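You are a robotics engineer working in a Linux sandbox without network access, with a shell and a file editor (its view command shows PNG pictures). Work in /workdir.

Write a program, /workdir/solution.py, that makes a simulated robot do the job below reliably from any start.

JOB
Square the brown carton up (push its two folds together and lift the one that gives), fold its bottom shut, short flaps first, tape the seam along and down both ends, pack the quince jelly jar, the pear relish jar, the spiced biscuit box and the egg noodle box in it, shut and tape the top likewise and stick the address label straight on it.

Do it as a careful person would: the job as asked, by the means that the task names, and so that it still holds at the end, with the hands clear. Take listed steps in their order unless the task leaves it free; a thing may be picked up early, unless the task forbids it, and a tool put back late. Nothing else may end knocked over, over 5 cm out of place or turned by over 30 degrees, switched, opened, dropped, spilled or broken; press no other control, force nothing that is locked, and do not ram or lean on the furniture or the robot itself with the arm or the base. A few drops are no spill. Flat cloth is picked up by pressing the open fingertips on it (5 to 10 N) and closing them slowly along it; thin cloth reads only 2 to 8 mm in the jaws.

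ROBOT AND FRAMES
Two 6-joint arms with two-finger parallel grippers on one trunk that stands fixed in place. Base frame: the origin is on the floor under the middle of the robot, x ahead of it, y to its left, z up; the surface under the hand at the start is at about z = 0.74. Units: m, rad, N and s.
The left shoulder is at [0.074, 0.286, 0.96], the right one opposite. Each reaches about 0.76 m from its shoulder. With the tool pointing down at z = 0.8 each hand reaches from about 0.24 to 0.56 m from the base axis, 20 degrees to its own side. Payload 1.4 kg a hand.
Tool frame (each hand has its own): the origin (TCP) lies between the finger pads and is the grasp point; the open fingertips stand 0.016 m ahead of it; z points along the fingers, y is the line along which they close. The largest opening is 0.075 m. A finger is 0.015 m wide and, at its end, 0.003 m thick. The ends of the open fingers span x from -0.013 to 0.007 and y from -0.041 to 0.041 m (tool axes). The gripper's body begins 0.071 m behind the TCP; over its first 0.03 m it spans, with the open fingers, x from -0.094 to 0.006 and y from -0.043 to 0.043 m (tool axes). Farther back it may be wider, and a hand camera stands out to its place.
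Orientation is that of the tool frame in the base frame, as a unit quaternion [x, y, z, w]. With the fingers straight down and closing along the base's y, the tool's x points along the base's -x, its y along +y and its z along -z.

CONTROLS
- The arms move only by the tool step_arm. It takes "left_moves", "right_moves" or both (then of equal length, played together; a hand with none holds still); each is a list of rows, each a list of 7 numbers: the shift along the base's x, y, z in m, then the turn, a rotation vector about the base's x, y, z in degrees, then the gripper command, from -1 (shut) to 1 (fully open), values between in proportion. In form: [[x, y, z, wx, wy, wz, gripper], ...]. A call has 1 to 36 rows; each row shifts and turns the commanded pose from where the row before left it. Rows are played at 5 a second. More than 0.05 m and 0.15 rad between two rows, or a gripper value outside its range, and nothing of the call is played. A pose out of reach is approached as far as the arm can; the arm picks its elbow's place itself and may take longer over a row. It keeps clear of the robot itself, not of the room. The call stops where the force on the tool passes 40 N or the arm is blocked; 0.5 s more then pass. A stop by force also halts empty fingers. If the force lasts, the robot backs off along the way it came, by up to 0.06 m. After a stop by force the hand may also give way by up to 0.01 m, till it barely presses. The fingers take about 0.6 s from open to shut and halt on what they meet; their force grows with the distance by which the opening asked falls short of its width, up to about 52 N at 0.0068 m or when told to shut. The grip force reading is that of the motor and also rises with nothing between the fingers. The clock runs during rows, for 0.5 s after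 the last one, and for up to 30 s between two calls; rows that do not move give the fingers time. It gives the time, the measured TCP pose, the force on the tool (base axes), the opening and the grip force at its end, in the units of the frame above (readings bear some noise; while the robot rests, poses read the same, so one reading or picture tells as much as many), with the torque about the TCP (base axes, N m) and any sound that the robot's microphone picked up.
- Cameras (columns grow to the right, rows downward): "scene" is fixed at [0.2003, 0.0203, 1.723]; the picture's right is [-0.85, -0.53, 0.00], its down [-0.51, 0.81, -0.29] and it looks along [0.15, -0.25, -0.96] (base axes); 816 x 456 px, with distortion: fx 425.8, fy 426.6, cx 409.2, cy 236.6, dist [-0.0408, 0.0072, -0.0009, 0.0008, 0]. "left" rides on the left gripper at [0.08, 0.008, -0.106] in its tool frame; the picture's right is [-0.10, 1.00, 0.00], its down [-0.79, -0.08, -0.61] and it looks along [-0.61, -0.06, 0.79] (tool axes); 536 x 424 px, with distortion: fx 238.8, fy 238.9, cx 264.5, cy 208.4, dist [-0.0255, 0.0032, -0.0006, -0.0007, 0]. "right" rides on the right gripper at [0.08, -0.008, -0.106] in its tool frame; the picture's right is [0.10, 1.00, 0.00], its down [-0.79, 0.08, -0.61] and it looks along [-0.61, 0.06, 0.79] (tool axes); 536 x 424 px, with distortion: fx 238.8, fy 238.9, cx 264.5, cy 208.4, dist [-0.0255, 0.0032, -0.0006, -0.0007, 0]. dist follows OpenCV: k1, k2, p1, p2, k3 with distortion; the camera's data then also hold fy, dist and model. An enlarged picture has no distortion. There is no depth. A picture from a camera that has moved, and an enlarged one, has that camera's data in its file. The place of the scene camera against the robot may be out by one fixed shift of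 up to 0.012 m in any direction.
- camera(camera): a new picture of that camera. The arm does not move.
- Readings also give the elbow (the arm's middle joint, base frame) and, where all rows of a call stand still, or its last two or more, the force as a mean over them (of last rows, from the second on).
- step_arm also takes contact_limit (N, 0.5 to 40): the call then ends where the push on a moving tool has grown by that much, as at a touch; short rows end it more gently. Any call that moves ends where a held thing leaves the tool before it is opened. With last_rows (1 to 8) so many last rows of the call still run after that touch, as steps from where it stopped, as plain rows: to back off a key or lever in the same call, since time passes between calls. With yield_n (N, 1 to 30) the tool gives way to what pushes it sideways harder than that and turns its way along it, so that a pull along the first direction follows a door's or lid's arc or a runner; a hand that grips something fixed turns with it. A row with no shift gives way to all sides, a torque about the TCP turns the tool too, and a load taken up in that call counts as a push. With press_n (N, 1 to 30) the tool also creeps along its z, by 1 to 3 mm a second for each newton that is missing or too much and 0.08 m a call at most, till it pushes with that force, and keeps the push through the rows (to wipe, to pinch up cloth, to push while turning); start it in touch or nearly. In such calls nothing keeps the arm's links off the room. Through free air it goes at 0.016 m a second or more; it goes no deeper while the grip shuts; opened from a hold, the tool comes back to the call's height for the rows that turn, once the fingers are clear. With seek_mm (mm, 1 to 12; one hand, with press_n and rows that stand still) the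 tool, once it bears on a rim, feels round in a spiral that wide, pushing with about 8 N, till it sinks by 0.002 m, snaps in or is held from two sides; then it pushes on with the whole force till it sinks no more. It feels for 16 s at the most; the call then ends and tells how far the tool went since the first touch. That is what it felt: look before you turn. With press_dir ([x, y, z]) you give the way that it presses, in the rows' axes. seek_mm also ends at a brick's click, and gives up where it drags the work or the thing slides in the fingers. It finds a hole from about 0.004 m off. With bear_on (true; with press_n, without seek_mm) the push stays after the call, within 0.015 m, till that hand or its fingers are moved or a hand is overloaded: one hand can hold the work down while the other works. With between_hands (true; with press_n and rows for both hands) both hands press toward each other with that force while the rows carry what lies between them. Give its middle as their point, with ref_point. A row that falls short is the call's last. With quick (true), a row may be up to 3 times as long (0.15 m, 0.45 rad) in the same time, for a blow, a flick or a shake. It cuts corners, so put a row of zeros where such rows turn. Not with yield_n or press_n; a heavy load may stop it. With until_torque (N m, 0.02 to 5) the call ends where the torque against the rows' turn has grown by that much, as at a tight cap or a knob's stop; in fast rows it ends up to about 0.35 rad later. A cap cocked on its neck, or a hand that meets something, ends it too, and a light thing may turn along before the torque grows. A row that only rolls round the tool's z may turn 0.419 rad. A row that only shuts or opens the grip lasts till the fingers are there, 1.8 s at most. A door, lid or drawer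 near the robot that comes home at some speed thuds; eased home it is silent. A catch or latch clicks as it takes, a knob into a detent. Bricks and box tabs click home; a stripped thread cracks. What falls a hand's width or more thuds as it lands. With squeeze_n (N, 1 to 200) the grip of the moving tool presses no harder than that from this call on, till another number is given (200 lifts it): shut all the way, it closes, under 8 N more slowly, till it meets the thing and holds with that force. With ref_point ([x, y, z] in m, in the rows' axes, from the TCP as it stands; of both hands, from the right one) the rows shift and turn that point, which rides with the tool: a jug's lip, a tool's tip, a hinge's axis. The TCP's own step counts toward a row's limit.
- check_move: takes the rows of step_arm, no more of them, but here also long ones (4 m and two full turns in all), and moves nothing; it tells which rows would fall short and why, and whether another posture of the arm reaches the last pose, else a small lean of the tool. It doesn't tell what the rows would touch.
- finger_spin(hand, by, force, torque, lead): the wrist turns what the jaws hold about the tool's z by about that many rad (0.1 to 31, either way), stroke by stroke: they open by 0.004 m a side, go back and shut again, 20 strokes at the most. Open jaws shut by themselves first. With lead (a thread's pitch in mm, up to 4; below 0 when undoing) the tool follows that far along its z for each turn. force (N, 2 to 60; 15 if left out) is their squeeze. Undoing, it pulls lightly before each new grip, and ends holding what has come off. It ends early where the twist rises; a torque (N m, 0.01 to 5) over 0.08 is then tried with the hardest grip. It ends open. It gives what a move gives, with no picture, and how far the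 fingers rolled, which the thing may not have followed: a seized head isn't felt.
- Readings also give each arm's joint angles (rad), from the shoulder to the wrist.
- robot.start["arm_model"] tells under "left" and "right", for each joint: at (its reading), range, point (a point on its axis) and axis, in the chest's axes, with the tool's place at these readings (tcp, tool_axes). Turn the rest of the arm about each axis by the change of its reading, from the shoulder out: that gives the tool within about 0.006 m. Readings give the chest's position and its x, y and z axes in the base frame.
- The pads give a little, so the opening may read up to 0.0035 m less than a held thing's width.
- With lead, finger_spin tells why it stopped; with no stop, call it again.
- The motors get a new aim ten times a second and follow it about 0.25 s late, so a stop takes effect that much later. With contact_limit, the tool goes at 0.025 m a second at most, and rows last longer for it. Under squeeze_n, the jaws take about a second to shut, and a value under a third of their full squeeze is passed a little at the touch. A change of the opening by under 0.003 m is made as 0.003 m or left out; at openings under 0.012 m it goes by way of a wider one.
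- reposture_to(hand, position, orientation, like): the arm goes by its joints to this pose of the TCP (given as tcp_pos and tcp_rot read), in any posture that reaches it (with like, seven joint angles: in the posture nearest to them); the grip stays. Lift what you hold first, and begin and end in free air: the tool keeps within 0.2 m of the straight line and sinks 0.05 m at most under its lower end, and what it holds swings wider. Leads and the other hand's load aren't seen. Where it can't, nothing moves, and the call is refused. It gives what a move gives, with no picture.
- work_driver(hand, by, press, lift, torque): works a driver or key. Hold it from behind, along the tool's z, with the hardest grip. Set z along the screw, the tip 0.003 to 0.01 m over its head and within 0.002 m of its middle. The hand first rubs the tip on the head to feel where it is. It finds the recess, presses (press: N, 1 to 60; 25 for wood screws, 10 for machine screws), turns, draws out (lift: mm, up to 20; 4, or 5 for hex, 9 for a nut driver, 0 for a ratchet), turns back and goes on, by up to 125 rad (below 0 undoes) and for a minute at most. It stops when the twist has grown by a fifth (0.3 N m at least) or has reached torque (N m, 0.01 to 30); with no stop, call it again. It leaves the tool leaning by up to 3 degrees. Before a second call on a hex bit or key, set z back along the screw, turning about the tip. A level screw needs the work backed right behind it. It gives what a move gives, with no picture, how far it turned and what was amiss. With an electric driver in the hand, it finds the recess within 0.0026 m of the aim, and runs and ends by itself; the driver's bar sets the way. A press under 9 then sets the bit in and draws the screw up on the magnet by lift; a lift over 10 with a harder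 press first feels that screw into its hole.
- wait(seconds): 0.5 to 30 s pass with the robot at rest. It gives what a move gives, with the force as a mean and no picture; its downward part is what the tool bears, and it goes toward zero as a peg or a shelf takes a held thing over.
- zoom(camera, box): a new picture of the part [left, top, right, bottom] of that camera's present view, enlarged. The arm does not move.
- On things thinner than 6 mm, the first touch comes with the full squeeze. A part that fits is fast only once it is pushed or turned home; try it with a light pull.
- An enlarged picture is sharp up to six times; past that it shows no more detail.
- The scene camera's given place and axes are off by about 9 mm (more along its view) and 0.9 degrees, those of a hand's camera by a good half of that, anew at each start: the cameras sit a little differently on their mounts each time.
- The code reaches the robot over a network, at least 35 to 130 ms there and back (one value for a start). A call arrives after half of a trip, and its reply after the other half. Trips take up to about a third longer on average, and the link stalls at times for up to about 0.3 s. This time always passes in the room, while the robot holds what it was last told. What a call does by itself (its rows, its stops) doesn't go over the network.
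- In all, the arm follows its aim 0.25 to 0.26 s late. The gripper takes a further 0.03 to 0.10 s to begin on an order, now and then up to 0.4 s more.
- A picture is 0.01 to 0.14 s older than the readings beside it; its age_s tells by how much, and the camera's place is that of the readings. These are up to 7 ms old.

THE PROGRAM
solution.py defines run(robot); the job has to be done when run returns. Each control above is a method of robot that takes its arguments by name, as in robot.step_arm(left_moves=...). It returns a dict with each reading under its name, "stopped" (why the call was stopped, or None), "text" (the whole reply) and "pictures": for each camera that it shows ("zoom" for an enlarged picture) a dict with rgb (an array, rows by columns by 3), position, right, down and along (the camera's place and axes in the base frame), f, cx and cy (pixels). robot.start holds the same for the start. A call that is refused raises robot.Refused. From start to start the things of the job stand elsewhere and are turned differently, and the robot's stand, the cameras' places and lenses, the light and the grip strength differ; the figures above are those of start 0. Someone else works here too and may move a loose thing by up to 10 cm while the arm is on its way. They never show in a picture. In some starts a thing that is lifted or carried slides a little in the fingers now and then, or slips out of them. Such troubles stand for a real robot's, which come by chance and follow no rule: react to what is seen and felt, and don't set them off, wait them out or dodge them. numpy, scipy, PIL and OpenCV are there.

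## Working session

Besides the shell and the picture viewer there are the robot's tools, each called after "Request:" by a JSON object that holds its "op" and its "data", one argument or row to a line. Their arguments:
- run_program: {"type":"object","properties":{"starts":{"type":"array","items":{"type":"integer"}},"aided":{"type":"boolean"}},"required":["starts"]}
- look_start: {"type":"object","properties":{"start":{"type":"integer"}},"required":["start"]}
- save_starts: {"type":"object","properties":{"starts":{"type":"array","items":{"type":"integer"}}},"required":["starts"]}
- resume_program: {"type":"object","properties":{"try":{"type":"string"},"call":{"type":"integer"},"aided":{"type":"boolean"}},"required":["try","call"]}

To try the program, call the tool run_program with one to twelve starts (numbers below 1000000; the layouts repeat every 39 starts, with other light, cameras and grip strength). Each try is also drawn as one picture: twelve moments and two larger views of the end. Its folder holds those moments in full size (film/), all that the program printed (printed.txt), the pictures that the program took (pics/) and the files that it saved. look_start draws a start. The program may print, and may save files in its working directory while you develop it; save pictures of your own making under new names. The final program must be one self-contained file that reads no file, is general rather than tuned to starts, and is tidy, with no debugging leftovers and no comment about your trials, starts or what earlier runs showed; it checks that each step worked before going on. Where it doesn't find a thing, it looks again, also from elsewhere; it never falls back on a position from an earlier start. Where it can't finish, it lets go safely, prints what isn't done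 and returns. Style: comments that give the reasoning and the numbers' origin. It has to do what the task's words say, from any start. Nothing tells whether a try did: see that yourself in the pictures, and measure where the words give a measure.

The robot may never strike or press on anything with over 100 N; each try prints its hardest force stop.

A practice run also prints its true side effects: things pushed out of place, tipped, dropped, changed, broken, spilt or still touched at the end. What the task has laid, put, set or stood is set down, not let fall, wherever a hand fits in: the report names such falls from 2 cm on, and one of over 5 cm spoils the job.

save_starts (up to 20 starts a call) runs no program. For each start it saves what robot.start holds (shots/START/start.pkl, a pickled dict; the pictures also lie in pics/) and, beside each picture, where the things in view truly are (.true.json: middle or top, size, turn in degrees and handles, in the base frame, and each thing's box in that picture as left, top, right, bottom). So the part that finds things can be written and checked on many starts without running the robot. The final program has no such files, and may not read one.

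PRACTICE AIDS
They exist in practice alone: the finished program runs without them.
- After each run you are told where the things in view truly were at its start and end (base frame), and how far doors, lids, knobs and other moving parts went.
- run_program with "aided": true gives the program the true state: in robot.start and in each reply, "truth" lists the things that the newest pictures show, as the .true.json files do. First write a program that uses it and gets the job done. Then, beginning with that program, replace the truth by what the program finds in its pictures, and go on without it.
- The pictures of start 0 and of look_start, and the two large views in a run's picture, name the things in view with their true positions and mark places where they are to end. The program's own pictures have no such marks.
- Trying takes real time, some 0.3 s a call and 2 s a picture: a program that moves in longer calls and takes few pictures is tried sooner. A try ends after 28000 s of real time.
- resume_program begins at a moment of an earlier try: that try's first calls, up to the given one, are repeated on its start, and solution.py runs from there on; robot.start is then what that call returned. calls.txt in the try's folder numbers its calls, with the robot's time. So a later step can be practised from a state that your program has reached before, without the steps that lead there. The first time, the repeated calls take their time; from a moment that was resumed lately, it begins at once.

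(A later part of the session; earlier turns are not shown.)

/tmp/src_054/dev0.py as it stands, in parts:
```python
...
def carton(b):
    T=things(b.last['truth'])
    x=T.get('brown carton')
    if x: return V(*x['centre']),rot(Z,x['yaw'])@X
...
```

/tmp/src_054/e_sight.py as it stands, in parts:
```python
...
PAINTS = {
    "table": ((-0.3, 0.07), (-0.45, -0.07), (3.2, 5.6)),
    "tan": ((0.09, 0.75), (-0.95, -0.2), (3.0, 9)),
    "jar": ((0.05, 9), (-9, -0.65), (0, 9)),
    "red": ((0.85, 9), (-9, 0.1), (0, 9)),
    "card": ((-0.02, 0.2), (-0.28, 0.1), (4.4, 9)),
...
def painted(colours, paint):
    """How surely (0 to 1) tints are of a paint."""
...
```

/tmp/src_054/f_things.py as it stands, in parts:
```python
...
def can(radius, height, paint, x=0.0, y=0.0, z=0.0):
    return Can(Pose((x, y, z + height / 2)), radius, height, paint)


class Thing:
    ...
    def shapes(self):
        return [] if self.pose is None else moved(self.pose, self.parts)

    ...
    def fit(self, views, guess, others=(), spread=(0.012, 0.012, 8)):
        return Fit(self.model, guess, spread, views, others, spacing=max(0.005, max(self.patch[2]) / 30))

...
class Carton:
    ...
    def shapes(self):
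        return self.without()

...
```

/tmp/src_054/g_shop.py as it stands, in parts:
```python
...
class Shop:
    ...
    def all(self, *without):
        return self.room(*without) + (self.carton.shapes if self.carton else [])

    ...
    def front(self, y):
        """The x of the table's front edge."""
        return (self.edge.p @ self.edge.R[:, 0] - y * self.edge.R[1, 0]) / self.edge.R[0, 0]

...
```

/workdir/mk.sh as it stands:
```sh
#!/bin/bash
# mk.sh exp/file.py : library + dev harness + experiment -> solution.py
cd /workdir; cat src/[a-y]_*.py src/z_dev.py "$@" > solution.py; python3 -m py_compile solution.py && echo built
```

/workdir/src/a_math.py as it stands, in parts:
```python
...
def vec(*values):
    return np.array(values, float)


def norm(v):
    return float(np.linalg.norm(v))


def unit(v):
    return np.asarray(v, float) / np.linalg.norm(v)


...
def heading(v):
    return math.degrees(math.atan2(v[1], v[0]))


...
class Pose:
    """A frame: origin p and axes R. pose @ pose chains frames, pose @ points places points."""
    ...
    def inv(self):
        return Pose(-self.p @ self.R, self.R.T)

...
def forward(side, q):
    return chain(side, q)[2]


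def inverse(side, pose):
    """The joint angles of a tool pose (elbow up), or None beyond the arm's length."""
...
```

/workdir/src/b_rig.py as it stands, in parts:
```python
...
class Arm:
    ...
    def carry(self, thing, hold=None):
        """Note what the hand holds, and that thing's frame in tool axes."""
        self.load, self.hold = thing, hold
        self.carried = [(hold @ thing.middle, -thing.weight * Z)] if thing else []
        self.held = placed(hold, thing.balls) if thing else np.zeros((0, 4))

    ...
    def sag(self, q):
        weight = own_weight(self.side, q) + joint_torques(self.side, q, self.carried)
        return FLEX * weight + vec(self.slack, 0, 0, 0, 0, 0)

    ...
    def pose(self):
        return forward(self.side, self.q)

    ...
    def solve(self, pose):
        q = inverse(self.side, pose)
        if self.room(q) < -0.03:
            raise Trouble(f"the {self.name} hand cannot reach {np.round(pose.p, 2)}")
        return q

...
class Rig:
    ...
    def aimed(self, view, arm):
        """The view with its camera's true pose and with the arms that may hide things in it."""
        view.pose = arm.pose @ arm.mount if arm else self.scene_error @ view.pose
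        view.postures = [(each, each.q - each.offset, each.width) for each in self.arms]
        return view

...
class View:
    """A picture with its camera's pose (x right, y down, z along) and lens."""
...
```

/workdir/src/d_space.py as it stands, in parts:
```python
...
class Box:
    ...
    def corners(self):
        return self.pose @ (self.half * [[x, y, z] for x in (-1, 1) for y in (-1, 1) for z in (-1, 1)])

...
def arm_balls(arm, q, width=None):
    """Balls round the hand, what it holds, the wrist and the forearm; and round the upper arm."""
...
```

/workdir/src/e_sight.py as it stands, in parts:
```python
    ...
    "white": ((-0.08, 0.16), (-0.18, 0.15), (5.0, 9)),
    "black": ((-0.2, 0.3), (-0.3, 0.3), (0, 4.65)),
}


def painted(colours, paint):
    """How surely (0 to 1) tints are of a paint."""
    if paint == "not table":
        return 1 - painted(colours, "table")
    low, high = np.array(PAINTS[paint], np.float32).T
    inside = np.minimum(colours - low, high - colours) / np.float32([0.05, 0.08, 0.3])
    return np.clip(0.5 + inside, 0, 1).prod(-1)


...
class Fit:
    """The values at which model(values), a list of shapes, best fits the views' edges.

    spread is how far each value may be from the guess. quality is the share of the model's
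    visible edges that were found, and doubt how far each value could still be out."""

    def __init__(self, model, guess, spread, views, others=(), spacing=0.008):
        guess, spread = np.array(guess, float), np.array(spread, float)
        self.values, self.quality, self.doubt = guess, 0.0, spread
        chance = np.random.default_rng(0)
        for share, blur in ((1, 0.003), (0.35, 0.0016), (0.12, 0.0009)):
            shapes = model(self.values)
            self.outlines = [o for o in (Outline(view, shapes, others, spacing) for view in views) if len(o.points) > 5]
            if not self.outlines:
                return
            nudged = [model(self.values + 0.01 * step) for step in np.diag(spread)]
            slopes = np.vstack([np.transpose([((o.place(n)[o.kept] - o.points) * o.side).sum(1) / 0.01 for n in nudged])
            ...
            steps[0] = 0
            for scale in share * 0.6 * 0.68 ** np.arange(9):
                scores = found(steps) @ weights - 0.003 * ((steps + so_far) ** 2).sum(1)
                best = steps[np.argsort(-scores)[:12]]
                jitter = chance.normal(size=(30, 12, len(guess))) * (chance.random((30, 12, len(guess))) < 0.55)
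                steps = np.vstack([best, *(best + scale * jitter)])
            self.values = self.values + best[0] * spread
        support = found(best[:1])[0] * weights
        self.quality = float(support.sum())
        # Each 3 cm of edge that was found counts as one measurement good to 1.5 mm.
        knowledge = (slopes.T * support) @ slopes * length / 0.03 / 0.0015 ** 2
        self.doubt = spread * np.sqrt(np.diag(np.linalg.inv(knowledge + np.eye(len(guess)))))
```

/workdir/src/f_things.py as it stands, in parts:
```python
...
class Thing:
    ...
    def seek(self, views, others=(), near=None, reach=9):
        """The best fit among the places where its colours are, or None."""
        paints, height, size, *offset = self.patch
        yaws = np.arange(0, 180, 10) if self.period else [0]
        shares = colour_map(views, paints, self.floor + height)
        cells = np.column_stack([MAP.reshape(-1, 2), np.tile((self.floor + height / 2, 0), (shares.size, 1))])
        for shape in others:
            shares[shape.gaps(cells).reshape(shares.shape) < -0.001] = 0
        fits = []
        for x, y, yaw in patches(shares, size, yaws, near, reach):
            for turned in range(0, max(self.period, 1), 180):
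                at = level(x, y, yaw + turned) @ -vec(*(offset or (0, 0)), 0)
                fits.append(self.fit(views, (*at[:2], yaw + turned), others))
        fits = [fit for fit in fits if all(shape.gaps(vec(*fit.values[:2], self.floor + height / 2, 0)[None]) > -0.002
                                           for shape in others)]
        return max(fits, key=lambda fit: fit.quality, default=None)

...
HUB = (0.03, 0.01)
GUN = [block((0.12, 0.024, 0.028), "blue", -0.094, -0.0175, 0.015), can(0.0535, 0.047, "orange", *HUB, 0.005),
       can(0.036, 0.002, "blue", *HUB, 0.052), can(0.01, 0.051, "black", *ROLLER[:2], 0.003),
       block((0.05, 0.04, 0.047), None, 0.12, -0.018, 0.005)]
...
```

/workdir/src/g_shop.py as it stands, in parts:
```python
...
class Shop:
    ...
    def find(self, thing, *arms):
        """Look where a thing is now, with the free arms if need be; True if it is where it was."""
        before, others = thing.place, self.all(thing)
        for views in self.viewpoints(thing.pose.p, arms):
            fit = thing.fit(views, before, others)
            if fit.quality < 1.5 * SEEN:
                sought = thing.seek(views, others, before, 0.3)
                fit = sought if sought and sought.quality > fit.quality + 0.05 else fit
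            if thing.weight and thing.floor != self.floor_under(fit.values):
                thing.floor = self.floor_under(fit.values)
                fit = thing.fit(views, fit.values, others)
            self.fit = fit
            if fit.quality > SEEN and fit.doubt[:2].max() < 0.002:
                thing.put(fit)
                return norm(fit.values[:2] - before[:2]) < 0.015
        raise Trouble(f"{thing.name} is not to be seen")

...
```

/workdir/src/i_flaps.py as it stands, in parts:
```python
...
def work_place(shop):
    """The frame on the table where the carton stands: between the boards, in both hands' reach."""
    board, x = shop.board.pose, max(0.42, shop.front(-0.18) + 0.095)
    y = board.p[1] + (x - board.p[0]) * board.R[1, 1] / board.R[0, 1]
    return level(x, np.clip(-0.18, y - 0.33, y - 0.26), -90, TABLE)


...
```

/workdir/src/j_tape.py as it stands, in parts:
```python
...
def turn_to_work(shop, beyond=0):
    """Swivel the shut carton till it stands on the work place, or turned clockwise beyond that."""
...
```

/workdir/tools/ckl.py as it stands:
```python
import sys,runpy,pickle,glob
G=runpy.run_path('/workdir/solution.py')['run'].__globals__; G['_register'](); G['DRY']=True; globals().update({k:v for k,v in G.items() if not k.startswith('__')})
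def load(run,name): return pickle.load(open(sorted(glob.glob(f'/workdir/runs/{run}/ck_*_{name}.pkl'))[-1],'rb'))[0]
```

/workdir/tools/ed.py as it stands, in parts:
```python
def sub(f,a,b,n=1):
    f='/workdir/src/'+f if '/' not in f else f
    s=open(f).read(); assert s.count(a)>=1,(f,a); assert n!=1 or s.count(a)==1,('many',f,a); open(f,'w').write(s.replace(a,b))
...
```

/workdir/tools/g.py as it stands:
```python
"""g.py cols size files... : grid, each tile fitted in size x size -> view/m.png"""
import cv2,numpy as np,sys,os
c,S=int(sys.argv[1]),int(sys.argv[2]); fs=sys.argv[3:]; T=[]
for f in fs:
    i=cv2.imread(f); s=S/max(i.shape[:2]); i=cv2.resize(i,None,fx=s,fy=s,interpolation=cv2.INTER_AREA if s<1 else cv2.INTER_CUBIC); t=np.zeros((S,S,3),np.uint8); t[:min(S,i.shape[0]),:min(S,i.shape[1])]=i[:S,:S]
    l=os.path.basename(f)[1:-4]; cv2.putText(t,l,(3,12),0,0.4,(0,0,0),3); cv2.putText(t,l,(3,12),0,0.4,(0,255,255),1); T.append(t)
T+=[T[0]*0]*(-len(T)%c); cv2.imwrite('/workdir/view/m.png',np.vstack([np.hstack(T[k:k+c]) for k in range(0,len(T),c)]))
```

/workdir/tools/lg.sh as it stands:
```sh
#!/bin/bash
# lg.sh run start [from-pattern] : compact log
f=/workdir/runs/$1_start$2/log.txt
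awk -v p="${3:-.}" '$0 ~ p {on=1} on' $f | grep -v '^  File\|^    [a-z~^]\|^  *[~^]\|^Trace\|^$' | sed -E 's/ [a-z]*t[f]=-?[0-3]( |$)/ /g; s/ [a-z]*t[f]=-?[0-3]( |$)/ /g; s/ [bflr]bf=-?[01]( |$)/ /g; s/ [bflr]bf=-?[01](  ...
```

```bash
cd /workdir; cd runs/055_start106/pics; ls | grep png | awk -F_ '$1>=262 && $1<=274' | tr '\n' ' '; cd /workdir; python3 tools/g.py 3 480 $(ls runs/055_start106/pics/*.png | awk -F'/' '{split($4,a,"_"); if (a[1]+0>=262 && a[1]+0<=272) print}'); grep "FIND the tape gun" runs/055_start106/log.txt | cut -c1-130; sed -n 1,12p runs/055_start106/log.txt | cut -c1-200
```

```text
262_left.png 263_right.png 265_zoom.png 266_left.png 267_right.png [272 434s] FIND the tape gun q=0.49 [  0.275  -0.566 168.944] moved [-185.    0.  180.] <take_gun:2074>
[295 468s] FIND the tape gun q=0.30 [  0.274  -0.565 168.952] moved [-1.  1.  0.] <take_gun:2074>
[317 492s] FIND the tape gun q=0.33 [  0.275  -0.563 167.79 ] moved [ 1.  2. -1.] <take_gun:2074>
[339 516s] FIND the tape gun q=0.31 [  0.275  -0.563 167.819] moved [-0. -0.  0.] <take_gun:2074>
[361 541s] FIND the tape gun q=0.34 [  0.274  -0.565 168.804] moved [-1. -2.  1.] <take_gun:2074>
[383 566s] FIND the tape gun q=0.32 [  0.274  -0.563 167.84 ] moved [-0.  2. -1.] <take_gun:2074>
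[36 65s] == ck survey
[36 65s] choose r 1.37 #16/20 az=16 tilt=35 x=[-0.8  0.5 -0.4] 0.1s  <slide_to_board:1535>
[39 93s] SEE q=0.65 n=2 0s d=[1. 1.] p=[ 0.387 -0.224  0.746] yaw=-116.2 skew=88.0 folds=[0, 0, 0, 0] |  C=[0.475, -0.171, 0.742] yaw=-115 tilt=0 bbf=0 btf=0 bw=178 fbf=0 ftf=0 lbf=0 ltf=0 lw=2 rw=2 <
[46 101s] SEE q=0.65 n=2 0s d=[-14. -11.] p=[ 0.394 -0.205  0.746] yaw=-113.1 skew=88.0 folds=[0, 0, 0, 0] |  bbf=0 btf=0 bw=178 fbf=0 ftf=0 lbf=0 ltf=0 lw=2 <slide_to_board:1546>
[46 101s] choose r 1.37 #16/20 az=19 tilt=35 x=[-0.8  0.5 -0.4] 0.0s  <slide_to_board:1535>
[49 103s] SEE q=0.65 n=2 0s d=[ 0. -0.] p=[ 0.394 -0.205  0.746] yaw=-113.3 skew=88.0 folds=[0, 0, 0, 0] |  bbf=0 btf=0 bw=178 fbf=0 ftf=0 lbf=0 ltf=0 lw=2 rtf=-0 rw=2 <carton_moved:1497>
[56 111s] SEE q=0.71 n=2 0s d=[-9. -9.] p=[ 0.399 -0.204  0.746] yaw=-109.4 skew=88.0 folds=[0, 0, 0, 0] |  bbf=0 btf=0 bw=178 fbf=0 ftf=0 lbf=0 ltf=0 lw=2 <slide_to_board:1546>
[56 111s] choose r 1.37 #16/20 az=19 tilt=35 x=[-0.8  0.5 -0.4] 0.0s  <slide_to_board:1535>
[59 113s] SEE q=0.68 n=2 0s d=[0. 0.] p=[ 0.399 -0.204  0.746] yaw=-109.4 skew=88.0 folds=[0, 0, 0, 0] |  C=[0.482, -0.142, 0.742] yaw=-108 tilt=0 btf=0 bw=178 fbf=0 ftf=0 lbf=0 ltf=0 lw=2 rtf=-0 rw=2
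[66 120s] SEE q=0.68 n=2 0s d=[-5. -7.] p=[ 0.403 -0.202  0.746] yaw=-106.1 skew=88.0 folds=[0, 0, 0, 0] |  C=[0.482, -0.137, 0.742] yaw=-105 tilt=0 btf=0 bw=178 fbf=0 ftf=0 lbf=0 ltf=0 lw=2 <slide_to
[66 120s] choose r 1.37 #16/20 az=20 tilt=35 x=[-0.8  0.5 -0.4] 0.0s  <slide_to_board:1535>
[69 122s] SEE q=0.70 n=2 0s d=[ 0. -0.] p=[ 0.403 -0.202  0.746] yaw=-106.2 skew=88.0 folds=[0, 0, 0, 0] |  C=[0.482, -0.137, 0.742] yaw=-105 tilt=0 btf=0 bw=178 fbf=0 ftf=0 lbf=0 ltf=0 lw=2 rtf=-0 rw
```

View /workdir/view/m.png

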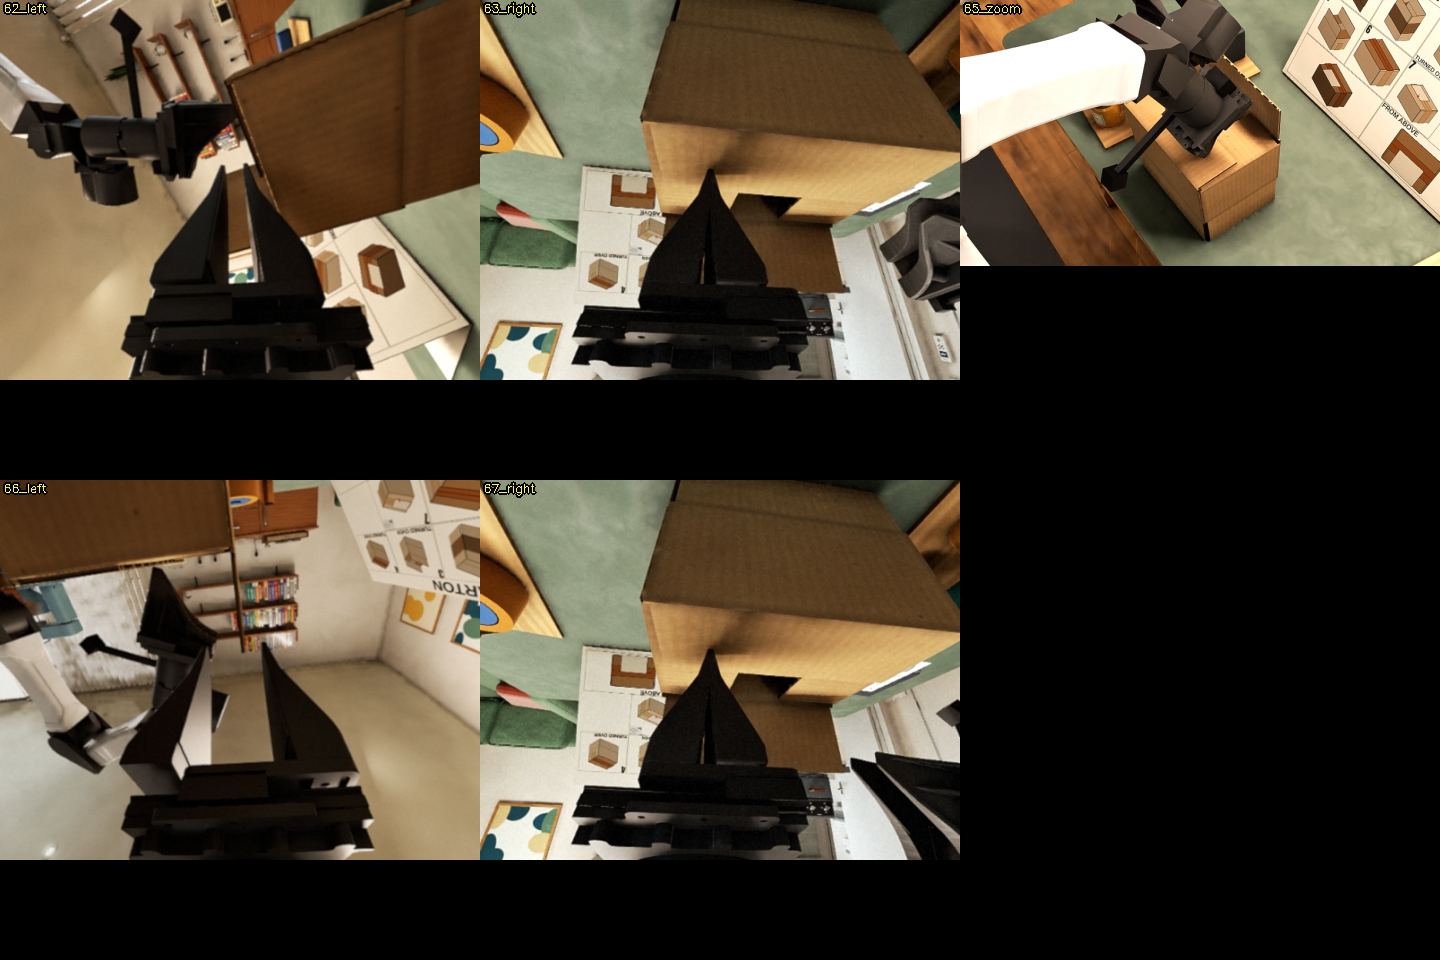

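```bash
cd /workdir; python3 - <<'E'
import glob,json
c=[l.split() for l in open('runs/055_start106/calls.txt') if l[0].isdigit() or l.strip()[0].isdigit()]
pic=[int(x[0]) for x in c if x[-1] in('camera','zoom')]
fs=sorted(glob.glob('runs/055_start106/pics/*.png'))[3:]
print(len(pic),len(fs))
sel=[f for n,f in zip(pic,fs) if 262<=n<=272]
print(sel); open('/tmp/sel','w').write(' '.join(sel))
E
python3 tools/g.py 3 480 $(cat /tmp/sel)
```

```text
180 180
['runs/055_start106/pics/298_zoom.png', 'runs/055_start106/pics/299_left.png', 'runs/055_start106/pics/300_right.png', 'runs/055_start106/pics/302_zoom.png', 'runs/055_start106/pics/303_left.png', 'runs/055_start106/pics/304_right.png', 'runs/055_start106/pics/306_zoom.png', 'runs/055_start106/pics/307_left.png', 'runs/055_start106/pics/308_right.png']
```

View /workdir/view/m.png

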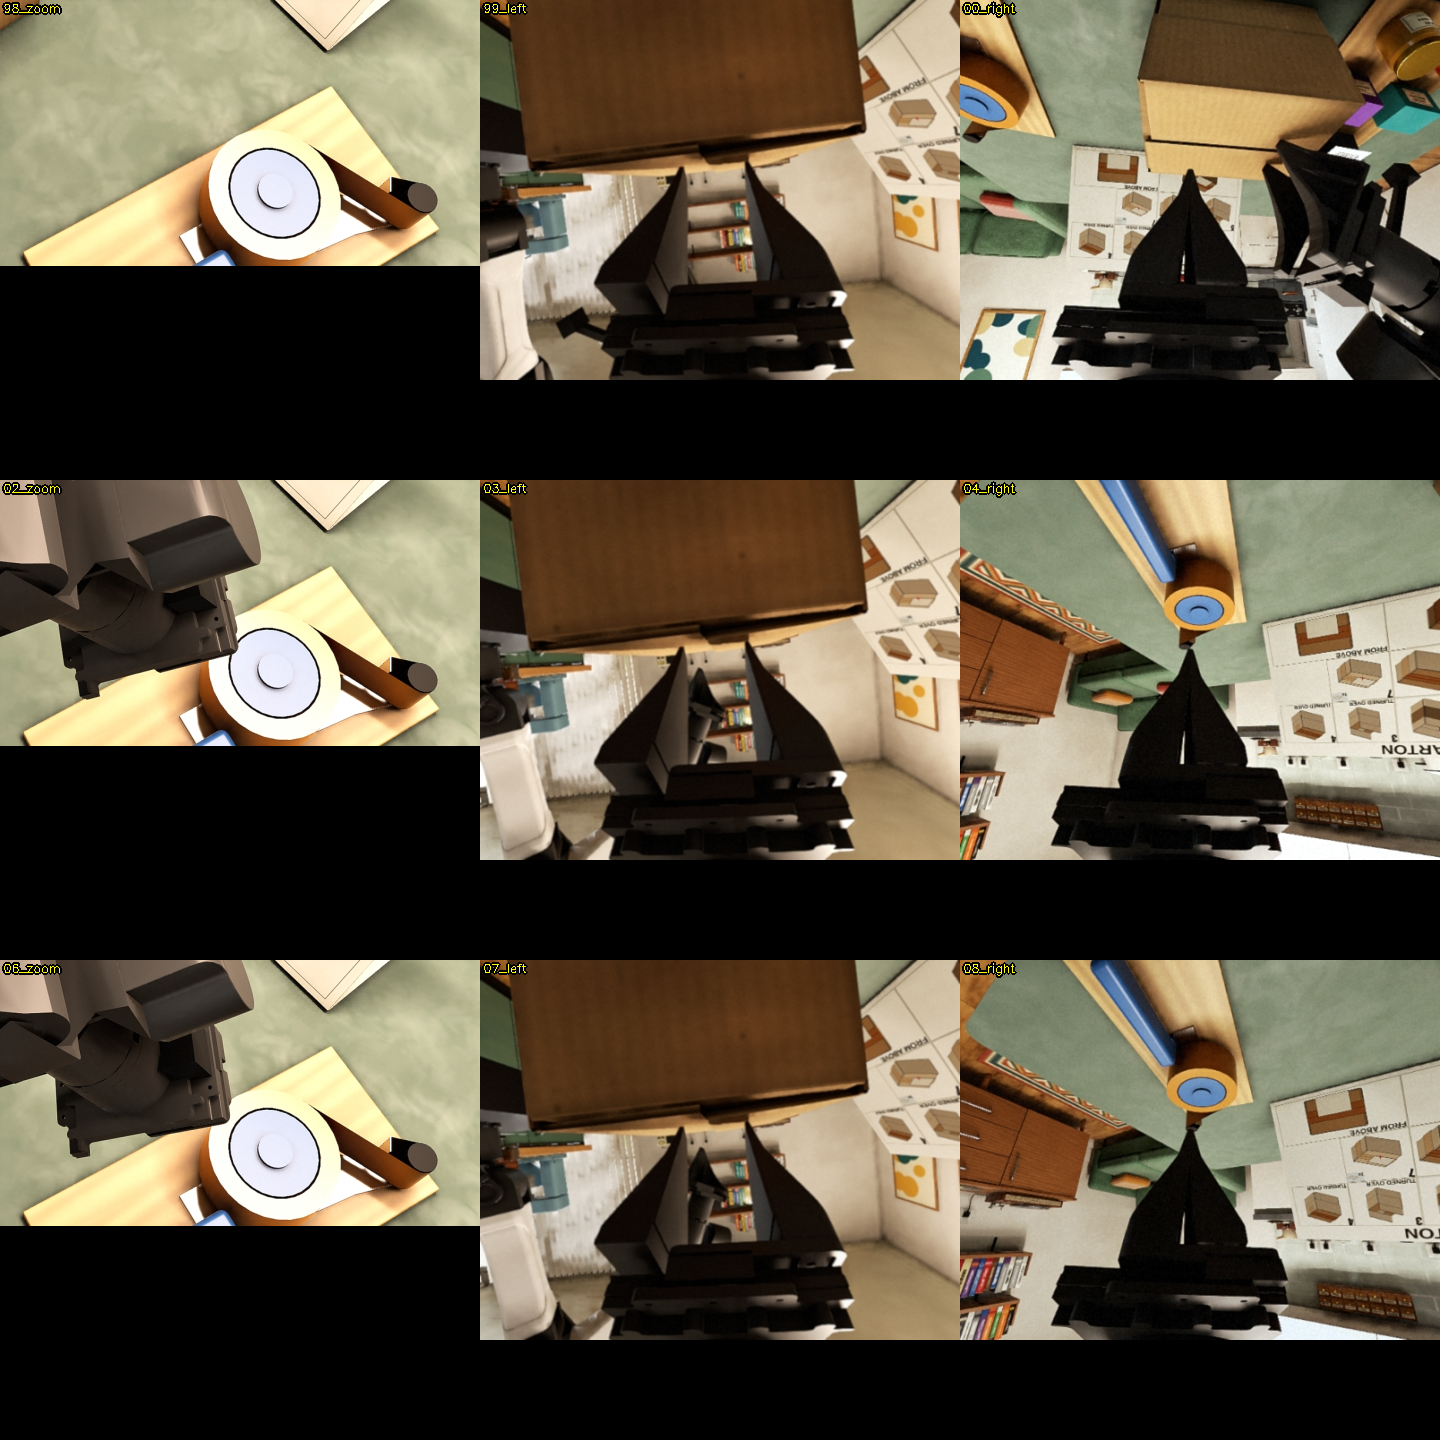

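```bash
cd /workdir; cat runs/055_start106/pics/300_right.json | head -c 700; echo; cat > tools/vw.py <<'E'
exec(open('/workdir/tools/ckl.py').read())
import json
from PIL import Image
def views_of(run,shop,first,last):
    """true views of calls first..last; the arms' postures come from the hand cameras' files nearest in time"""
    c=[l.split() for l in open(f'/workdir/runs/{run}/calls.txt') if l.strip() and l.strip()[0].isdigit()]
    pic=[int(x[0]) for x in c if x[-1] in('camera','zoom')]
    fs=sorted(glob.glob(f'/workdir/runs/{run}/pics/*.png'),key=lambda f:int(f.split('/')[-1].split('_')[0]))[3:]
    def raw(f):
        d=json.load(open(f[:-4]+'.json')); d=d.get('camera',d) if isinstance(d.get('camera'),dict) else d; d['rgb']=np.array(Image.open(f).convert('RGB')); return d
    st={h:View(raw(f'/workdir/runs/{run}/pics/000_{h}.png')) for h in('left','right')}
    mounts={h:Pose(vec(0.08,0.008*(1 if h=='left' else -1),-0.106),np.column_stack([unit(v) for v in(((-0.10,1,0),(-0.79,-0.08,-0.61),(-0.61,-0.06,0.79)) if h=='left' else((0.10,1,0),(-0.79,0.08,-0.61),(-0.61,0.06,0.79)))])) for h in('left','right')}
    out=[]
    for n,f in zip(pic,fs):
        if not first<=n<=last: continue
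        for arm in shop.rig.arms:
            near=[(abs(m-n-0.6),g) for m,g in zip(pic,fs) if g.endswith(arm.name+'.png') and abs(m-n)<=2]
            if near:
                U,_,W=np.linalg.svd(mounts[arm.name].R); m=Pose(mounts[arm.name].p,U@W)
                arm.read=inverse(arm.side,View(raw(min(near)[1])).pose@m.inv()); arm.aim=forward(arm.side,arm.read); arm.lead=arm.lead*0; arm.trim=arm.trim*0
        arm={'left':shop.left,'right':shop.right}.get(f[:-4].split('_')[-1])
        out.append(shop.rig.aimed(View(raw(f),arm),arm))
    return out
E
cat > /tmp/t1.py <<'E'
exec(open('/workdir/tools/vw.py').read())
s=load('055_start106','fold_shut'); g=s.gun; print(g.place)
V=views_of('055_start106',s,262,272)
for vs in (V[:3],V[:6],V):
  for guess in (g.place,vec(0.275,-0.566,169)):
    f=g.fit(vs,guess,s.all(g)); L=sum((o.weights/math.sqrt(1+o.pixel/0.001)).sum() for o in f.outlines)*0.005 if f.outlines else 0
    print(len(vs),f.values.round(3),round(f.quality,2),round(L,2),f.doubt.round(4),[(o.view.arm.name if o.view.arm else 's',len(o.points),round(g.fit([o.view],f.values,s.all(g),(0.002,0.002,1)).quality,2)) for o in f.outlines])
E
python3 /tmp/t1.py
```

```text
{"position": [0.2431, -0.2301, 1.0627], "right": [-0.1138, 0.9934, 0.0183], "down": [0.4193, 0.0313, 0.9073], "along": [0.9007, 0.1109, -0.4201], "f": 238.8, "cx": 264.5, "cy": 208.4, "fy": 238.9, "dist": [-0.0255, 0.0032, -0.0006, -0.0007, 0], "model": "radial", "age_s": 0.029}
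[  0.4595  -0.5661 -11.1057]
3 [  0.458  -0.567 -11.105] 0.29 0.75 [0.001  0.001  0.7897] [('s', 209, 0.21), ('right', 133, 0.59)]
3 [  0.272  -0.566 168.901] 0.93 0.04 [0.0025 0.0096 3.9245] [('s', 10, 0.95)]
6 [  0.458  -0.567 -12.049] 0.32 1.68 [0.0007 0.0005 0.3829] [('s', 209, 0.21), ('right', 132, 0.59), ('s', 176, 0.21), ('right', 243, 0.61)]
6 [  0.272  -0.56  166.254] 0.51 0.28 [0.0018 0.0026 1.2349] [('s', 9, 0.92), ('s', 9, 0.92), ('right', 86, 0.45)]
9 [  0.458  -0.567 -12.076] 0.34 2.69 [0.0005 0.0004 0.3043] [('s', 210, 0.21), ('right', 132, 0.6), ('s', 177, 0.22), ('right', 244, 0.62), ('s', 198, 0.22), ('right', 253, 0.61)]
9 [  0.272  -0.56  166.21 ] 0.44 0.6 [0.0012 0.0019 0.9266] [('s', 10, 0.92), ('s', 10, 0.92), ('right', 90, 0.46), ('s', 10, 0.92), ('right', 107, 0.4)]
```

```bash
cd /workdir; cp -r src /tmp/src_055; cat tools/ed.py; cat > /tmp/e.py <<'E'
exec(open('/workdir/tools/ed.py').read())
sub('e_sight','''    low, high = np.array(PAINTS[paint], np.float32).T
''','''    low, high = np.array(PAINTS[paint], np.float32).T
    # In glare the red is cut off at 255, or 5.57, and would have been higher.
    colours = colours + np.clip((colours[..., :1] + colours[..., 2:] - 5.5) / 0.06, 0, 1) * np.float32([0.12, 0, 0])
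''')
sub('e_sight','''visible edges that were found, and doubt how far each value could still be out."""''','''visible edges that were found, evidence their length beyond what chance would give, and doubt
    how far each value could still be out."""''')
sub('e_sight','self.values, self.quality, self.doubt = guess, 0.0, spread','self.values, self.quality, self.evidence, self.doubt = guess, 0.0, 0.0, spread')
sub('e_sight','''        self.quality = float(support.sum())
''','''        self.quality = float(support.sum())
        self.evidence = length * (self.quality - 0.2)
''')
sub('f_things','return max(fits, key=lambda fit: fit.quality, default=None)','return max(fits, key=lambda fit: fit.evidence, default=None)')
sub('g_shop','fit = sought if sought and sought.quality > fit.quality + 0.05 else fit','fit = sought if sought and sought.evidence > 1.2 * fit.evidence else fit')
E
python3 /tmp/e.py; ./mk.sh exp/s1.py; python3 /tmp/t1.py; ls tools
```

```text
def sub(f,a,b,n=1):
    f='/workdir/src/'+f if '/' not in f else f
    s=open(f).read(); assert s.count(a)>=1,(f,a); assert n!=1 or s.count(a)==1,('many',f,a); open(f,'w').write(s.replace(a,b))
def cut(f,a,b,new):
    f='/workdir/src/'+f if '/' not in f else f
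    s=open(f).read(); i=s.index(a); j=s.index(b,i+1) if b else len(s); open(f,'w').write(s[:i]+new+s[j:])
built
[  0.4595  -0.5661 -11.1057]
3 [  0.458  -0.567 -11.105] 0.29 0.75 [0.001  0.001  0.7897] [('s', 209, 0.21), ('right', 133, 0.59)]
3 [  0.272  -0.566 168.901] 0.93 0.04 [0.0025 0.0096 3.9245] [('s', 10, 0.95)]
6 [  0.458  -0.567 -12.049] 0.32 1.68 [0.0007 0.0005 0.3829] [('s', 209, 0.21), ('right', 132, 0.59), ('s', 176, 0.21), ('right', 243, 0.61)]
6 [  0.272  -0.56  166.254] 0.51 0.28 [0.0018 0.0026 1.2349] [('s', 9, 0.92), ('s', 9, 0.92), ('right', 86, 0.45)]
9 [  0.458  -0.567 -12.076] 0.34 2.69 [0.0005 0.0004 0.3043] [('s', 210, 0.21), ('right', 132, 0.6), ('s', 177, 0.22), ('right', 244, 0.62), ('s', 198, 0.22), ('right', 253, 0.61)]
9 [  0.272  -0.56  166.21 ] 0.44 0.6 [0.0012 0.0019 0.9266] [('s', 10, 0.92), ('s', 10, 0.92), ('right', 90, 0.46), ('s', 10, 0.92), ('right', 107, 0.4)]
ba.py
ba2.py
ba3.py
ckl.py
ckl_t.py
dry.py
dryck.py
drypatch.py
ed.py
fitbody.py
fitk.py
fk.py
g.py
geo.py
geo_tape.py
gunsearch.py
lay.py
lg.sh
lib.py
mont.py
t1.py
t10.py
t11.py
t12.py
t13.py
t2.py
t3.py
t4.py
t5.py
t6.py
t7.py
t8.py
t9.py
t_cal.py
vs.py
vw.pyTraceback (most recent call last):
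  File "/tmp/e.py", line 2, in <module>
    sub('e_sight','''    low, high = np.array(PAINTS[paint], np.float32).T
    ~~~^^^^^^^^^^^^^^^^^^^^^^^^^^^^^^^^^^^^^^^^^^^^^^^^^^^^^^^^^^^^^^^^^^^
    ''','''    low, high = np.array(PAINTS[paint], np.float32).T
    ^^^^^^^^^^^^^^^^^^^^^^^^^^^^^^^^^^^^^^^^^^^^^^^^^^^^^^^^^^^^
        # In glare the red is cut off at 255, or 5.57, and would have been higher.
        ^^^^^^^^^^^^^^^^^^^^^^^^^^^^^^^^^^^^^^^^^^^^^^^^^^^^^^^^^^^^^^^^^^^^^^^^^^
        colours = colours + np.clip((colours[..., :1] + colours[..., 2:] - 5.5) / 0.06, 0, 1) * np.float32([0.12, 0, 0])
        ^^^^^^^^^^^^^^^^^^^^^^^^^^^^^^^^^^^^^^^^^^^^^^^^^^^^^^^^^^^^^^^^^^^^^^^^^^^^^^^^^^^^^^^^^^^^^^^^^^^^^^^^^^^^^^^^
    ''')
    ^^^^
  File "<string>", line 3, in sub
FileNotFoundError: [Errno 2] No such file or directory: '/workdir/src/e_sight'
```

```bash
cd /workdir; sed -i "s#f='/workdir/src/'+f if '/' not in f else f#f='/workdir/src/'+f.removesuffix('.py')+'.py' if '/' not in f else f#" tools/ed.py; python3 /tmp/e.py; ./mk.sh exp/s1.py; python3 /tmp/t1.py; python3 - <<'E'
from PIL import Image; import numpy as np
a=np.array(Image.open('/workdir/runs/055_start106/pics/298_zoom.png').convert('RGB')); H,W=a.shape[:2]; s=W/480
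for n,(x,y) in dict(rolltop=(220,170),rolltop2=(330,200),hub=(250,190),side=(207,205),board=(150,220),table=(100,100),roller=(422,198)).items(): print(n,a[int(y*s),int(x*s)])
E
```

```text
built
[  0.4595  -0.5661 -11.1057]
3 [  0.459  -0.567 -10.917] 0.34 0.75 [0.0009 0.001  0.8428] [('s', 210, 0.27), ('right', 133, 0.59)]
3 [  0.272  -0.566 168.901] 0.93 0.04 [0.0025 0.0096 3.9245] [('s', 10, 0.95)]
6 [  0.458  -0.567 -12.196] 0.35 1.68 [0.0006 0.0005 0.4011] [('s', 209, 0.28), ('right', 132, 0.59), ('s', 176, 0.28), ('right', 244, 0.61)]
6 [  0.272  -0.56  166.254] 0.51 0.28 [0.0018 0.0026 1.2349] [('s', 9, 0.92), ('s', 9, 0.92), ('right', 86, 0.45)]
9 [  0.459  -0.567 -12.287] 0.37 2.69 [0.0005 0.0004 0.3034] [('s', 210, 0.27), ('right', 132, 0.6), ('s', 177, 0.29), ('right', 244, 0.61), ('s', 198, 0.28), ('right', 253, 0.62)]
9 [  0.272  -0.56  166.21 ] 0.44 0.6 [0.0012 0.0019 0.9266] [('s', 10, 0.92), ('s', 10, 0.92), ('right', 90, 0.46), ('s', 10, 0.92), ('right', 107, 0.4)]
rolltop [255 255 248]
rolltop2 [255 255 222]
hub [235 236 251]
side [139  67  13]
board [254 234 169]
table [173 173 136]
roller [92 77 65]
```

```bash
cd /workdir; cat > /tmp/e.py <<'E'
exec(open('/workdir/tools/ed.py').read())
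sub('e_sight','''    # In glare the red is cut off at 255, or 5.57, and would have been higher.
    colours = colours + np.clip((colours[..., :1] + colours[..., 2:] - 5.5) / 0.06, 0, 1) * np.float32([0.12, 0, 0])
''','')
sub('e_sight','''    "black": ((-0.2, 0.3), (-0.3, 0.3), (0, 4.65)),
}''','''    "black": ((-0.2, 0.3), (-0.3, 0.3), (0, 4.65)),
    "glare": ((-0.1, 0.2), (-0.3, 0.2), (5.3, 9)),
}''')
sub('e_sight','''        return 1 - painted(colours, "table")
''','''        return 1 - painted(colours, "table")
    if paint.startswith("glossy "):
        return np.maximum(painted(colours, paint.split()[1]), painted(colours, "glare"))
''')
sub('f_things','can(0.0535, 0.047, "orange"','can(0.0535, 0.047, "glossy orange"')
sub('f_things','can(0.036, 0.002, "blue"','can(0.036, 0.002, "glossy blue"')
E
python3 /tmp/e.py; ./mk.sh exp/s1.py; python3 /tmp/t1.py; grep -n "orange\|\.paint" src/[a-y]_*.py | cut -c1-150
```

```text
built
[  0.4595  -0.5661 -11.1057]
3 [  0.458  -0.567 -11.105] 0.29 0.75 [0.001  0.001  0.7897] [('s', 209, 0.21), ('right', 133, 0.59)]
3 [  0.272  -0.566 168.901] 0.93 0.04 [0.0025 0.0096 3.9245] [('s', 10, 0.95)]
6 [  0.458  -0.567 -12.049] 0.32 1.68 [0.0007 0.0005 0.3829] [('s', 209, 0.21), ('right', 132, 0.59), ('s', 176, 0.21), ('right', 243, 0.61)]
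6 [  0.272  -0.56  166.254] 0.51 0.28 [0.0018 0.0026 1.2349] [('s', 9, 0.92), ('s', 9, 0.92), ('right', 86, 0.45)]
9 [  0.458  -0.567 -12.076] 0.34 2.69 [0.0005 0.0004 0.3043] [('s', 210, 0.21), ('right', 132, 0.6), ('s', 177, 0.22), ('right', 244, 0.62), ('s', 198, 0.22), ('right', 253, 0.61)]
9 [  0.272  -0.56  166.21 ] 0.44 0.6 [0.0012 0.0019 0.9266] [('s', 10, 0.92), ('s', 10, 0.92), ('right', 90, 0.46), ('s', 10, 0.92), ('right', 107, 0.4)]
src/d_space.py:10:        self.pose, self.half, self.paint = pose, np.asarray(size, float) / 2, paint
src/e_sight.py:24:    "orange": ((0.04, 1.2), (-9, -0.12), (3.0, 9)),
src/e_sight.py:135:        paints = np.array([shape.paint or "" for shape in shapes])
src/e_sight.py:143:        self.points, self.along, self.paints, self.rim = (a[self.kept] for a in (points, along, paints, rim))
src/e_sight.py:163:        for paint in set(self.paints):
src/e_sight.py:164:            own[self.paints == paint] = painted(colours[self.paints == paint], paint)
src/f_things.py:93:GUN = [block((0.12, 0.024, 0.028), "blue", -0.094, -0.0175, 0.015), can(0.0535, 0.047, "glossy orange", *HUB, 0.005),
```

```bash
cd /workdir; W=170 tools/lg.sh 055 109 | grep -v "choose\|AIM\|ROLL\|SOUND" | awk '/ck tape_end/{n++} n==3' | head -24; cat > /tmp/t2.py <<'E'
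exec(open('/workdir/tools/ckl.py').read())
s=load('055_start109','tape_end')
print(work_place(s).p,s.board.pose.p,heading(s.board.pose.R[:,0]),s.carton.pose.p,s.front(-0.15)); print(s.board.shapes[0].corners()[::2].round(3))
E
python3 /tmp/t2.py; ls runs/055_start109/k1[45]*swivelled*
```

```text
[989 1532s] == ck tape_end
[989 1532s] == ck change_ends
[997 1546s] NOTE down l: F=[0.2 0.9 0.8] err=[-1. -2. -2.] w=0.0391 r: F=[-0.3 0.1 1.6] err=[-3. 0. -3.] w=0.0217 C=[0.35, -0.121, 0.792] yaw=87 tilt=90 bbf=90 btf=90 fbf
[1005 1569s] SEE q=0.49 n=3 0s d=[0. -1.] p=[0.417 -0.111 0.843] yaw=88.2 skew=-3.3 folds=[90, 90, 90, 90] | C=[0.35, -0.121, 0.792] yaw=87 tilt=90 bbf=90 btf=90 fbf=90 f
[1012 1584s] NOTE swivelled l: F=[-0.1 -0. -0.4] err=[3. -1. -0.] w=0.0000 r: F=[-0.4 -1.2 4.7] err=[-2. 4. -5.] w=0.0000 C=[0.441, -0.05, 0.792] yaw=-29 tilt=90 bbf=90 b
[1019 1590s] SEE q=0.46 n=3 3s d=[-11. 9.] p=[0.406 -0.103 0.843] yaw=-27.6 skew=-3.3 folds=[90, 90, 90, 90] | C=[0.441, -0.05, 0.792] yaw=-29 tilt=90 bbf=90 btf=90 ftf=9
[1025 1612s] SEE q=0.47 n=3 0s d=[1. 1.] p=[0.407 -0.101 0.843] yaw=-27.7 skew=-3.3 folds=[90, 90, 90, 90] | C=[0.441, -0.05, 0.792] yaw=-29 tilt=90 btf=90 fbf=90 ftf=90 
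[1031 1624s] NOTE swivelled l: F=[-0.2 0.6 -0. ] err=[2. -4. 5.] w=0.0000 r: F=[-0.8 -1.2 2.3] err=[-0. 0. -2.] w=0.0000 C=[0.44, -0.124, 0.792] yaw=-95 tilt=90 btf=90 fb
[1037 1628s] SEE q=0.50 n=3 2s d=[-39. -10.] p=[0.368 -0.111 0.843] yaw=-92.0 skew=-3.3 folds=[90, 90, 90, 90] | C=[0.44, -0.124, 0.792] yaw=-95 tilt=90 btf=90 fbf=90 ftf
[1042 1638s] SEE q=0.46 n=3 0s d=[1. -7.] p=[0.368 -0.119 0.843] yaw=-92.0 skew=-3.3 folds=[90, 90, 90, 90] | C=[0.44, -0.124, 0.792] yaw=-95 tilt=90 bbf=90 btf=90 ftf=90
[1048 1649s] NOTE swivelled l: F=[0.2 -0.4 -0.2] err=[3. -1. 3.] w=0.0000 r: F=[-0.1 0. -0.4] err=[-0. -0. -2.] w=0.0000 C=[0.44, -0.122, 0.792] yaw=-94 tilt=90 btf=90 fb
[1054 1653s] SEE q=0.44 n=3 3s d=[-0. 4.] p=[0.368 -0.114 0.843] yaw=-91.2 skew=-3.3 folds=[90, 90, 90, 90] | C=[0.44, -0.122, 0.792] yaw=-94 tilt=90 btf=90 fbf=90 ftf=90
[1059 1662s] SEE q=0.55 n=3 0s d=[1. 1.] p=[0.369 -0.113 0.843] yaw=-91.7 skew=-3.3 folds=[90, 90, 90, 90] | C=[0.44, -0.122, 0.792] yaw=-94 tilt=90 btf=90 fbf=90 ftf=90 
[1064 1671s] NOTE swivelled l: F=[-0.3 0.9 0.7] err=[1. -2. 1.] w=0.0000 r: F=[-0.2 -0. -0.1] err=[1. 0. 0.] w=0.0000 C=[0.44, -0.122, 0.792] yaw=-94 tilt=90 btf=90 fbf=9
[1070 1676s] SEE q=0.46 n=3 2s d=[-1. -1.] p=[0.368 -0.114 0.843] yaw=-91.5 skew=-3.3 folds=[90, 90, 90, 90] | C=[0.44, -0.122, 0.792] yaw=-94 tilt=90 btf=90 fbf=90 ftf=9
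[1075 1684s] SEE q=0.54 n=3 0s d=[1. 1.] p=[0.369 -0.113 0.843] yaw=-91.6 skew=-3.3 folds=[90, 90, 90, 90] | C=[0.44, -0.122, 0.792] yaw=-94 tilt=90 btf=90 fbf=90 ftf=90 
[1081 1694s] NOTE swivelled l: F=[0.4 0. -0.1] err=[-2. -1. 1.] w=0.0000 r: F=[-0.2 -0.4 0.7] err=[-1. 0. -3.] w=0.0000 C=[0.44, -0.122, 0.792] yaw=-94 tilt=90 btf=90 fbf
[1087 1698s] SEE q=0.47 n=3 2s d=[-1. -2.] p=[0.368 -0.114 0.843] yaw=-91.4 skew=-3.3 folds=[90, 90, 90, 90] | C=[0.44, -0.122, 0.792] yaw=-94 tilt=90 btf=90 fbf=90 ftf=9
[1092 1706s] SEE q=0.53 n=3 0s d=[2. -1.] p=[0.37 -0.116 0.843] yaw=-91.7 skew=-3.3 folds=[90, 90, 90, 90] | C=[0.44, -0.122, 0.792] yaw=-94 tilt=90 btf=90 fbf=90 ftf=90 
[1098 1716s] NOTE swivelled l: F=[0. 0.2 -0.2] err=[-0. -1. 0.] w=0.0000 r: F=[-0.1 0. -0.5] err=[-0. 0. -0.] w=0.0000 C=[0.441, -0.122, 0.792] yaw=-94 tilt=90 btf=90 fbf
[1104 1720s] SEE q=0.47 n=3 2s d=[-2. 2.] p=[0.368 -0.114 0.843] yaw=-91.0 skew=-3.3 folds=[90, 90, 90, 90] | C=[0.441, -0.122, 0.792] yaw=-94 tilt=90 btf=90 fbf=90 ftf=9
[1104 1720s] TROUBLE back (most recent call last): | File "solution.py", line 2751, in carry_out | step(shop) | ~~~~^^^^^^ | File "solution.py", line 2191, in tape_end | 
[1105 1720s] NOTE trouble l: F=[-0.4 1.1 0.7] err=[1. -1. -1.] w=0.0000 r: F=[-0.2 -0.7 1.1] err=[-1. 1. -4.] w=0.0000 C=[0.441, -0.122, 0.792] yaw=-94 tilt=90 btf=90 fbf
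[1110 1735s] SEE q=0.52 n=1 0s d=[0. 2.] p=[0.368 -0.112 0.843] yaw=-92.2 skew=-3.3 folds=[88, 87, 87, 93] | C=[0.441, -0.122, 0.792] yaw=-94 tilt=90 btf=90 rtf=90 <take_
[ 0.42   -0.1102  0.74  ] [0.4702 0.2162 0.74  ] 85.93575938019967 [ 0.3835 -0.1113  0.843 ] 0.2762222269322113
[[0.627 0.1   0.74 ]
 [0.298 0.123 0.74 ]
 [0.642 0.309 0.74 ]
 [0.313 0.333 0.74 ]]
runs/055_start109/k1404_swivelled.jpg
runs/055_start109/k1419_swivelled.jpg
runs/055_start109/k1436_swivelled.jpg
runs/055_start109/k1464_swivelled.jpg
runs/055_start109/k1480_swivelled.jpg
runs/055_start109/k1497_swivelled.jpg
runs/055_start109/k1514_swivelled.jpg
runs/055_start109/k1530_swivelled.jpg
runs/055_start109/k1547_swivelled.jpg
runs/055_start109/k1576_swivelled.jpg
runs/055_start109/k1593_swivelled.jpg
```

```bash
cd /workdir; sed -i "s/g=s.gun; print/g=s.gun; g.parts=GUN; print/" /tmp/t1.py; python3 /tmp/t1.py | sed -n '2p;4p;6p'; cat > /tmp/t2.py <<'E'
exec(open('/workdir/tools/ckl.py').read())
s=load('055_start103','change_ends'); L,R=s.rig.arms
print(np.degrees(L.offset).round(1),np.degrees(R.offset).round(1))
s.gun.pose=R.source; R.carry(None)
class E(Exception): pass
def gb(goal,grip):
    for sh in (0,):
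        qs={a:a.solve(goal(a)) for a in (L,R)}
        for name,f in (('true',lambda a:qs[a]),('read',lambda a:qs[a]-a.offset-a.sag(qs[a]))):
            a,b=[np.vstack(arm_balls(x,f(x),0)) for x in (L,R)]
            d=np.linalg.norm(a[:,None,:3]-b[:,:3],axis=2)-a[:,3:]-b[:,3]; i,j=np.unravel_index(d.argmin(),d.shape); print(name,d.min(),i,j,a[i].round(3),b[j].round(3))
    raise E
s.go_both=gb
try: turn_to_work(s)
except E: pass
E
python3 /tmp/t2.py; ls runs/055_start103/k09*trouble*; python3 tools/g.py 3 500 runs/055_start103/k09*trouble*
```

```text
3 [  0.458  -0.567 -11.235] 0.56 0.75 [0.0006 0.0008 0.8167] [('s', 209, 0.6), ('right', 133, 0.59)]
6 [  0.459  -0.567 -12.23 ] 0.52 1.68 [0.0005 0.0004 0.3995] [('s', 209, 0.59), ('right', 132, 0.59), ('s', 176, 0.56), ('right', 245, 0.61)]
9 [  0.458  -0.567 -12.213] 0.55 2.69 [0.0004 0.0003 0.2905] [('s', 210, 0.6), ('right', 132, 0.6), ('s', 177, 0.57), ('right', 244, 0.62), ('s', 198, 0.6), ('right', 253, 0.62)]
[-1.5  0.3 -0.3  4.1 -0.3  0.1] [ 1.  -0.  -0.5  0.9 -1.4 -0.9]
choose r 1.05 #623/720 az=120 tilt=8 x=[-0.9 -0.5 -0. ] 0.5s  <choose_both:2227>
choose l 1.08 #160/540 az=-30 tilt=45 x=[-0.3  0.7 -0.6] 0.2s  <choose_both:2229>
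true 0.02976747137808948 85 95 [ 0.237 -0.159  0.995  0.036] [ 0.219 -0.268  1.03   0.05 ]
read 0.023606421335584757 85 95 [ 0.228 -0.165  1.008  0.036] [ 0.219 -0.272  1.032  0.05 ]
runs/055_start103/k0909_trouble.jpg
runs/055_start103/k0926_trouble.jpg
runs/055_start103/k0928_trouble.jpg
runs/055_start103/k0945_trouble.jpg
```

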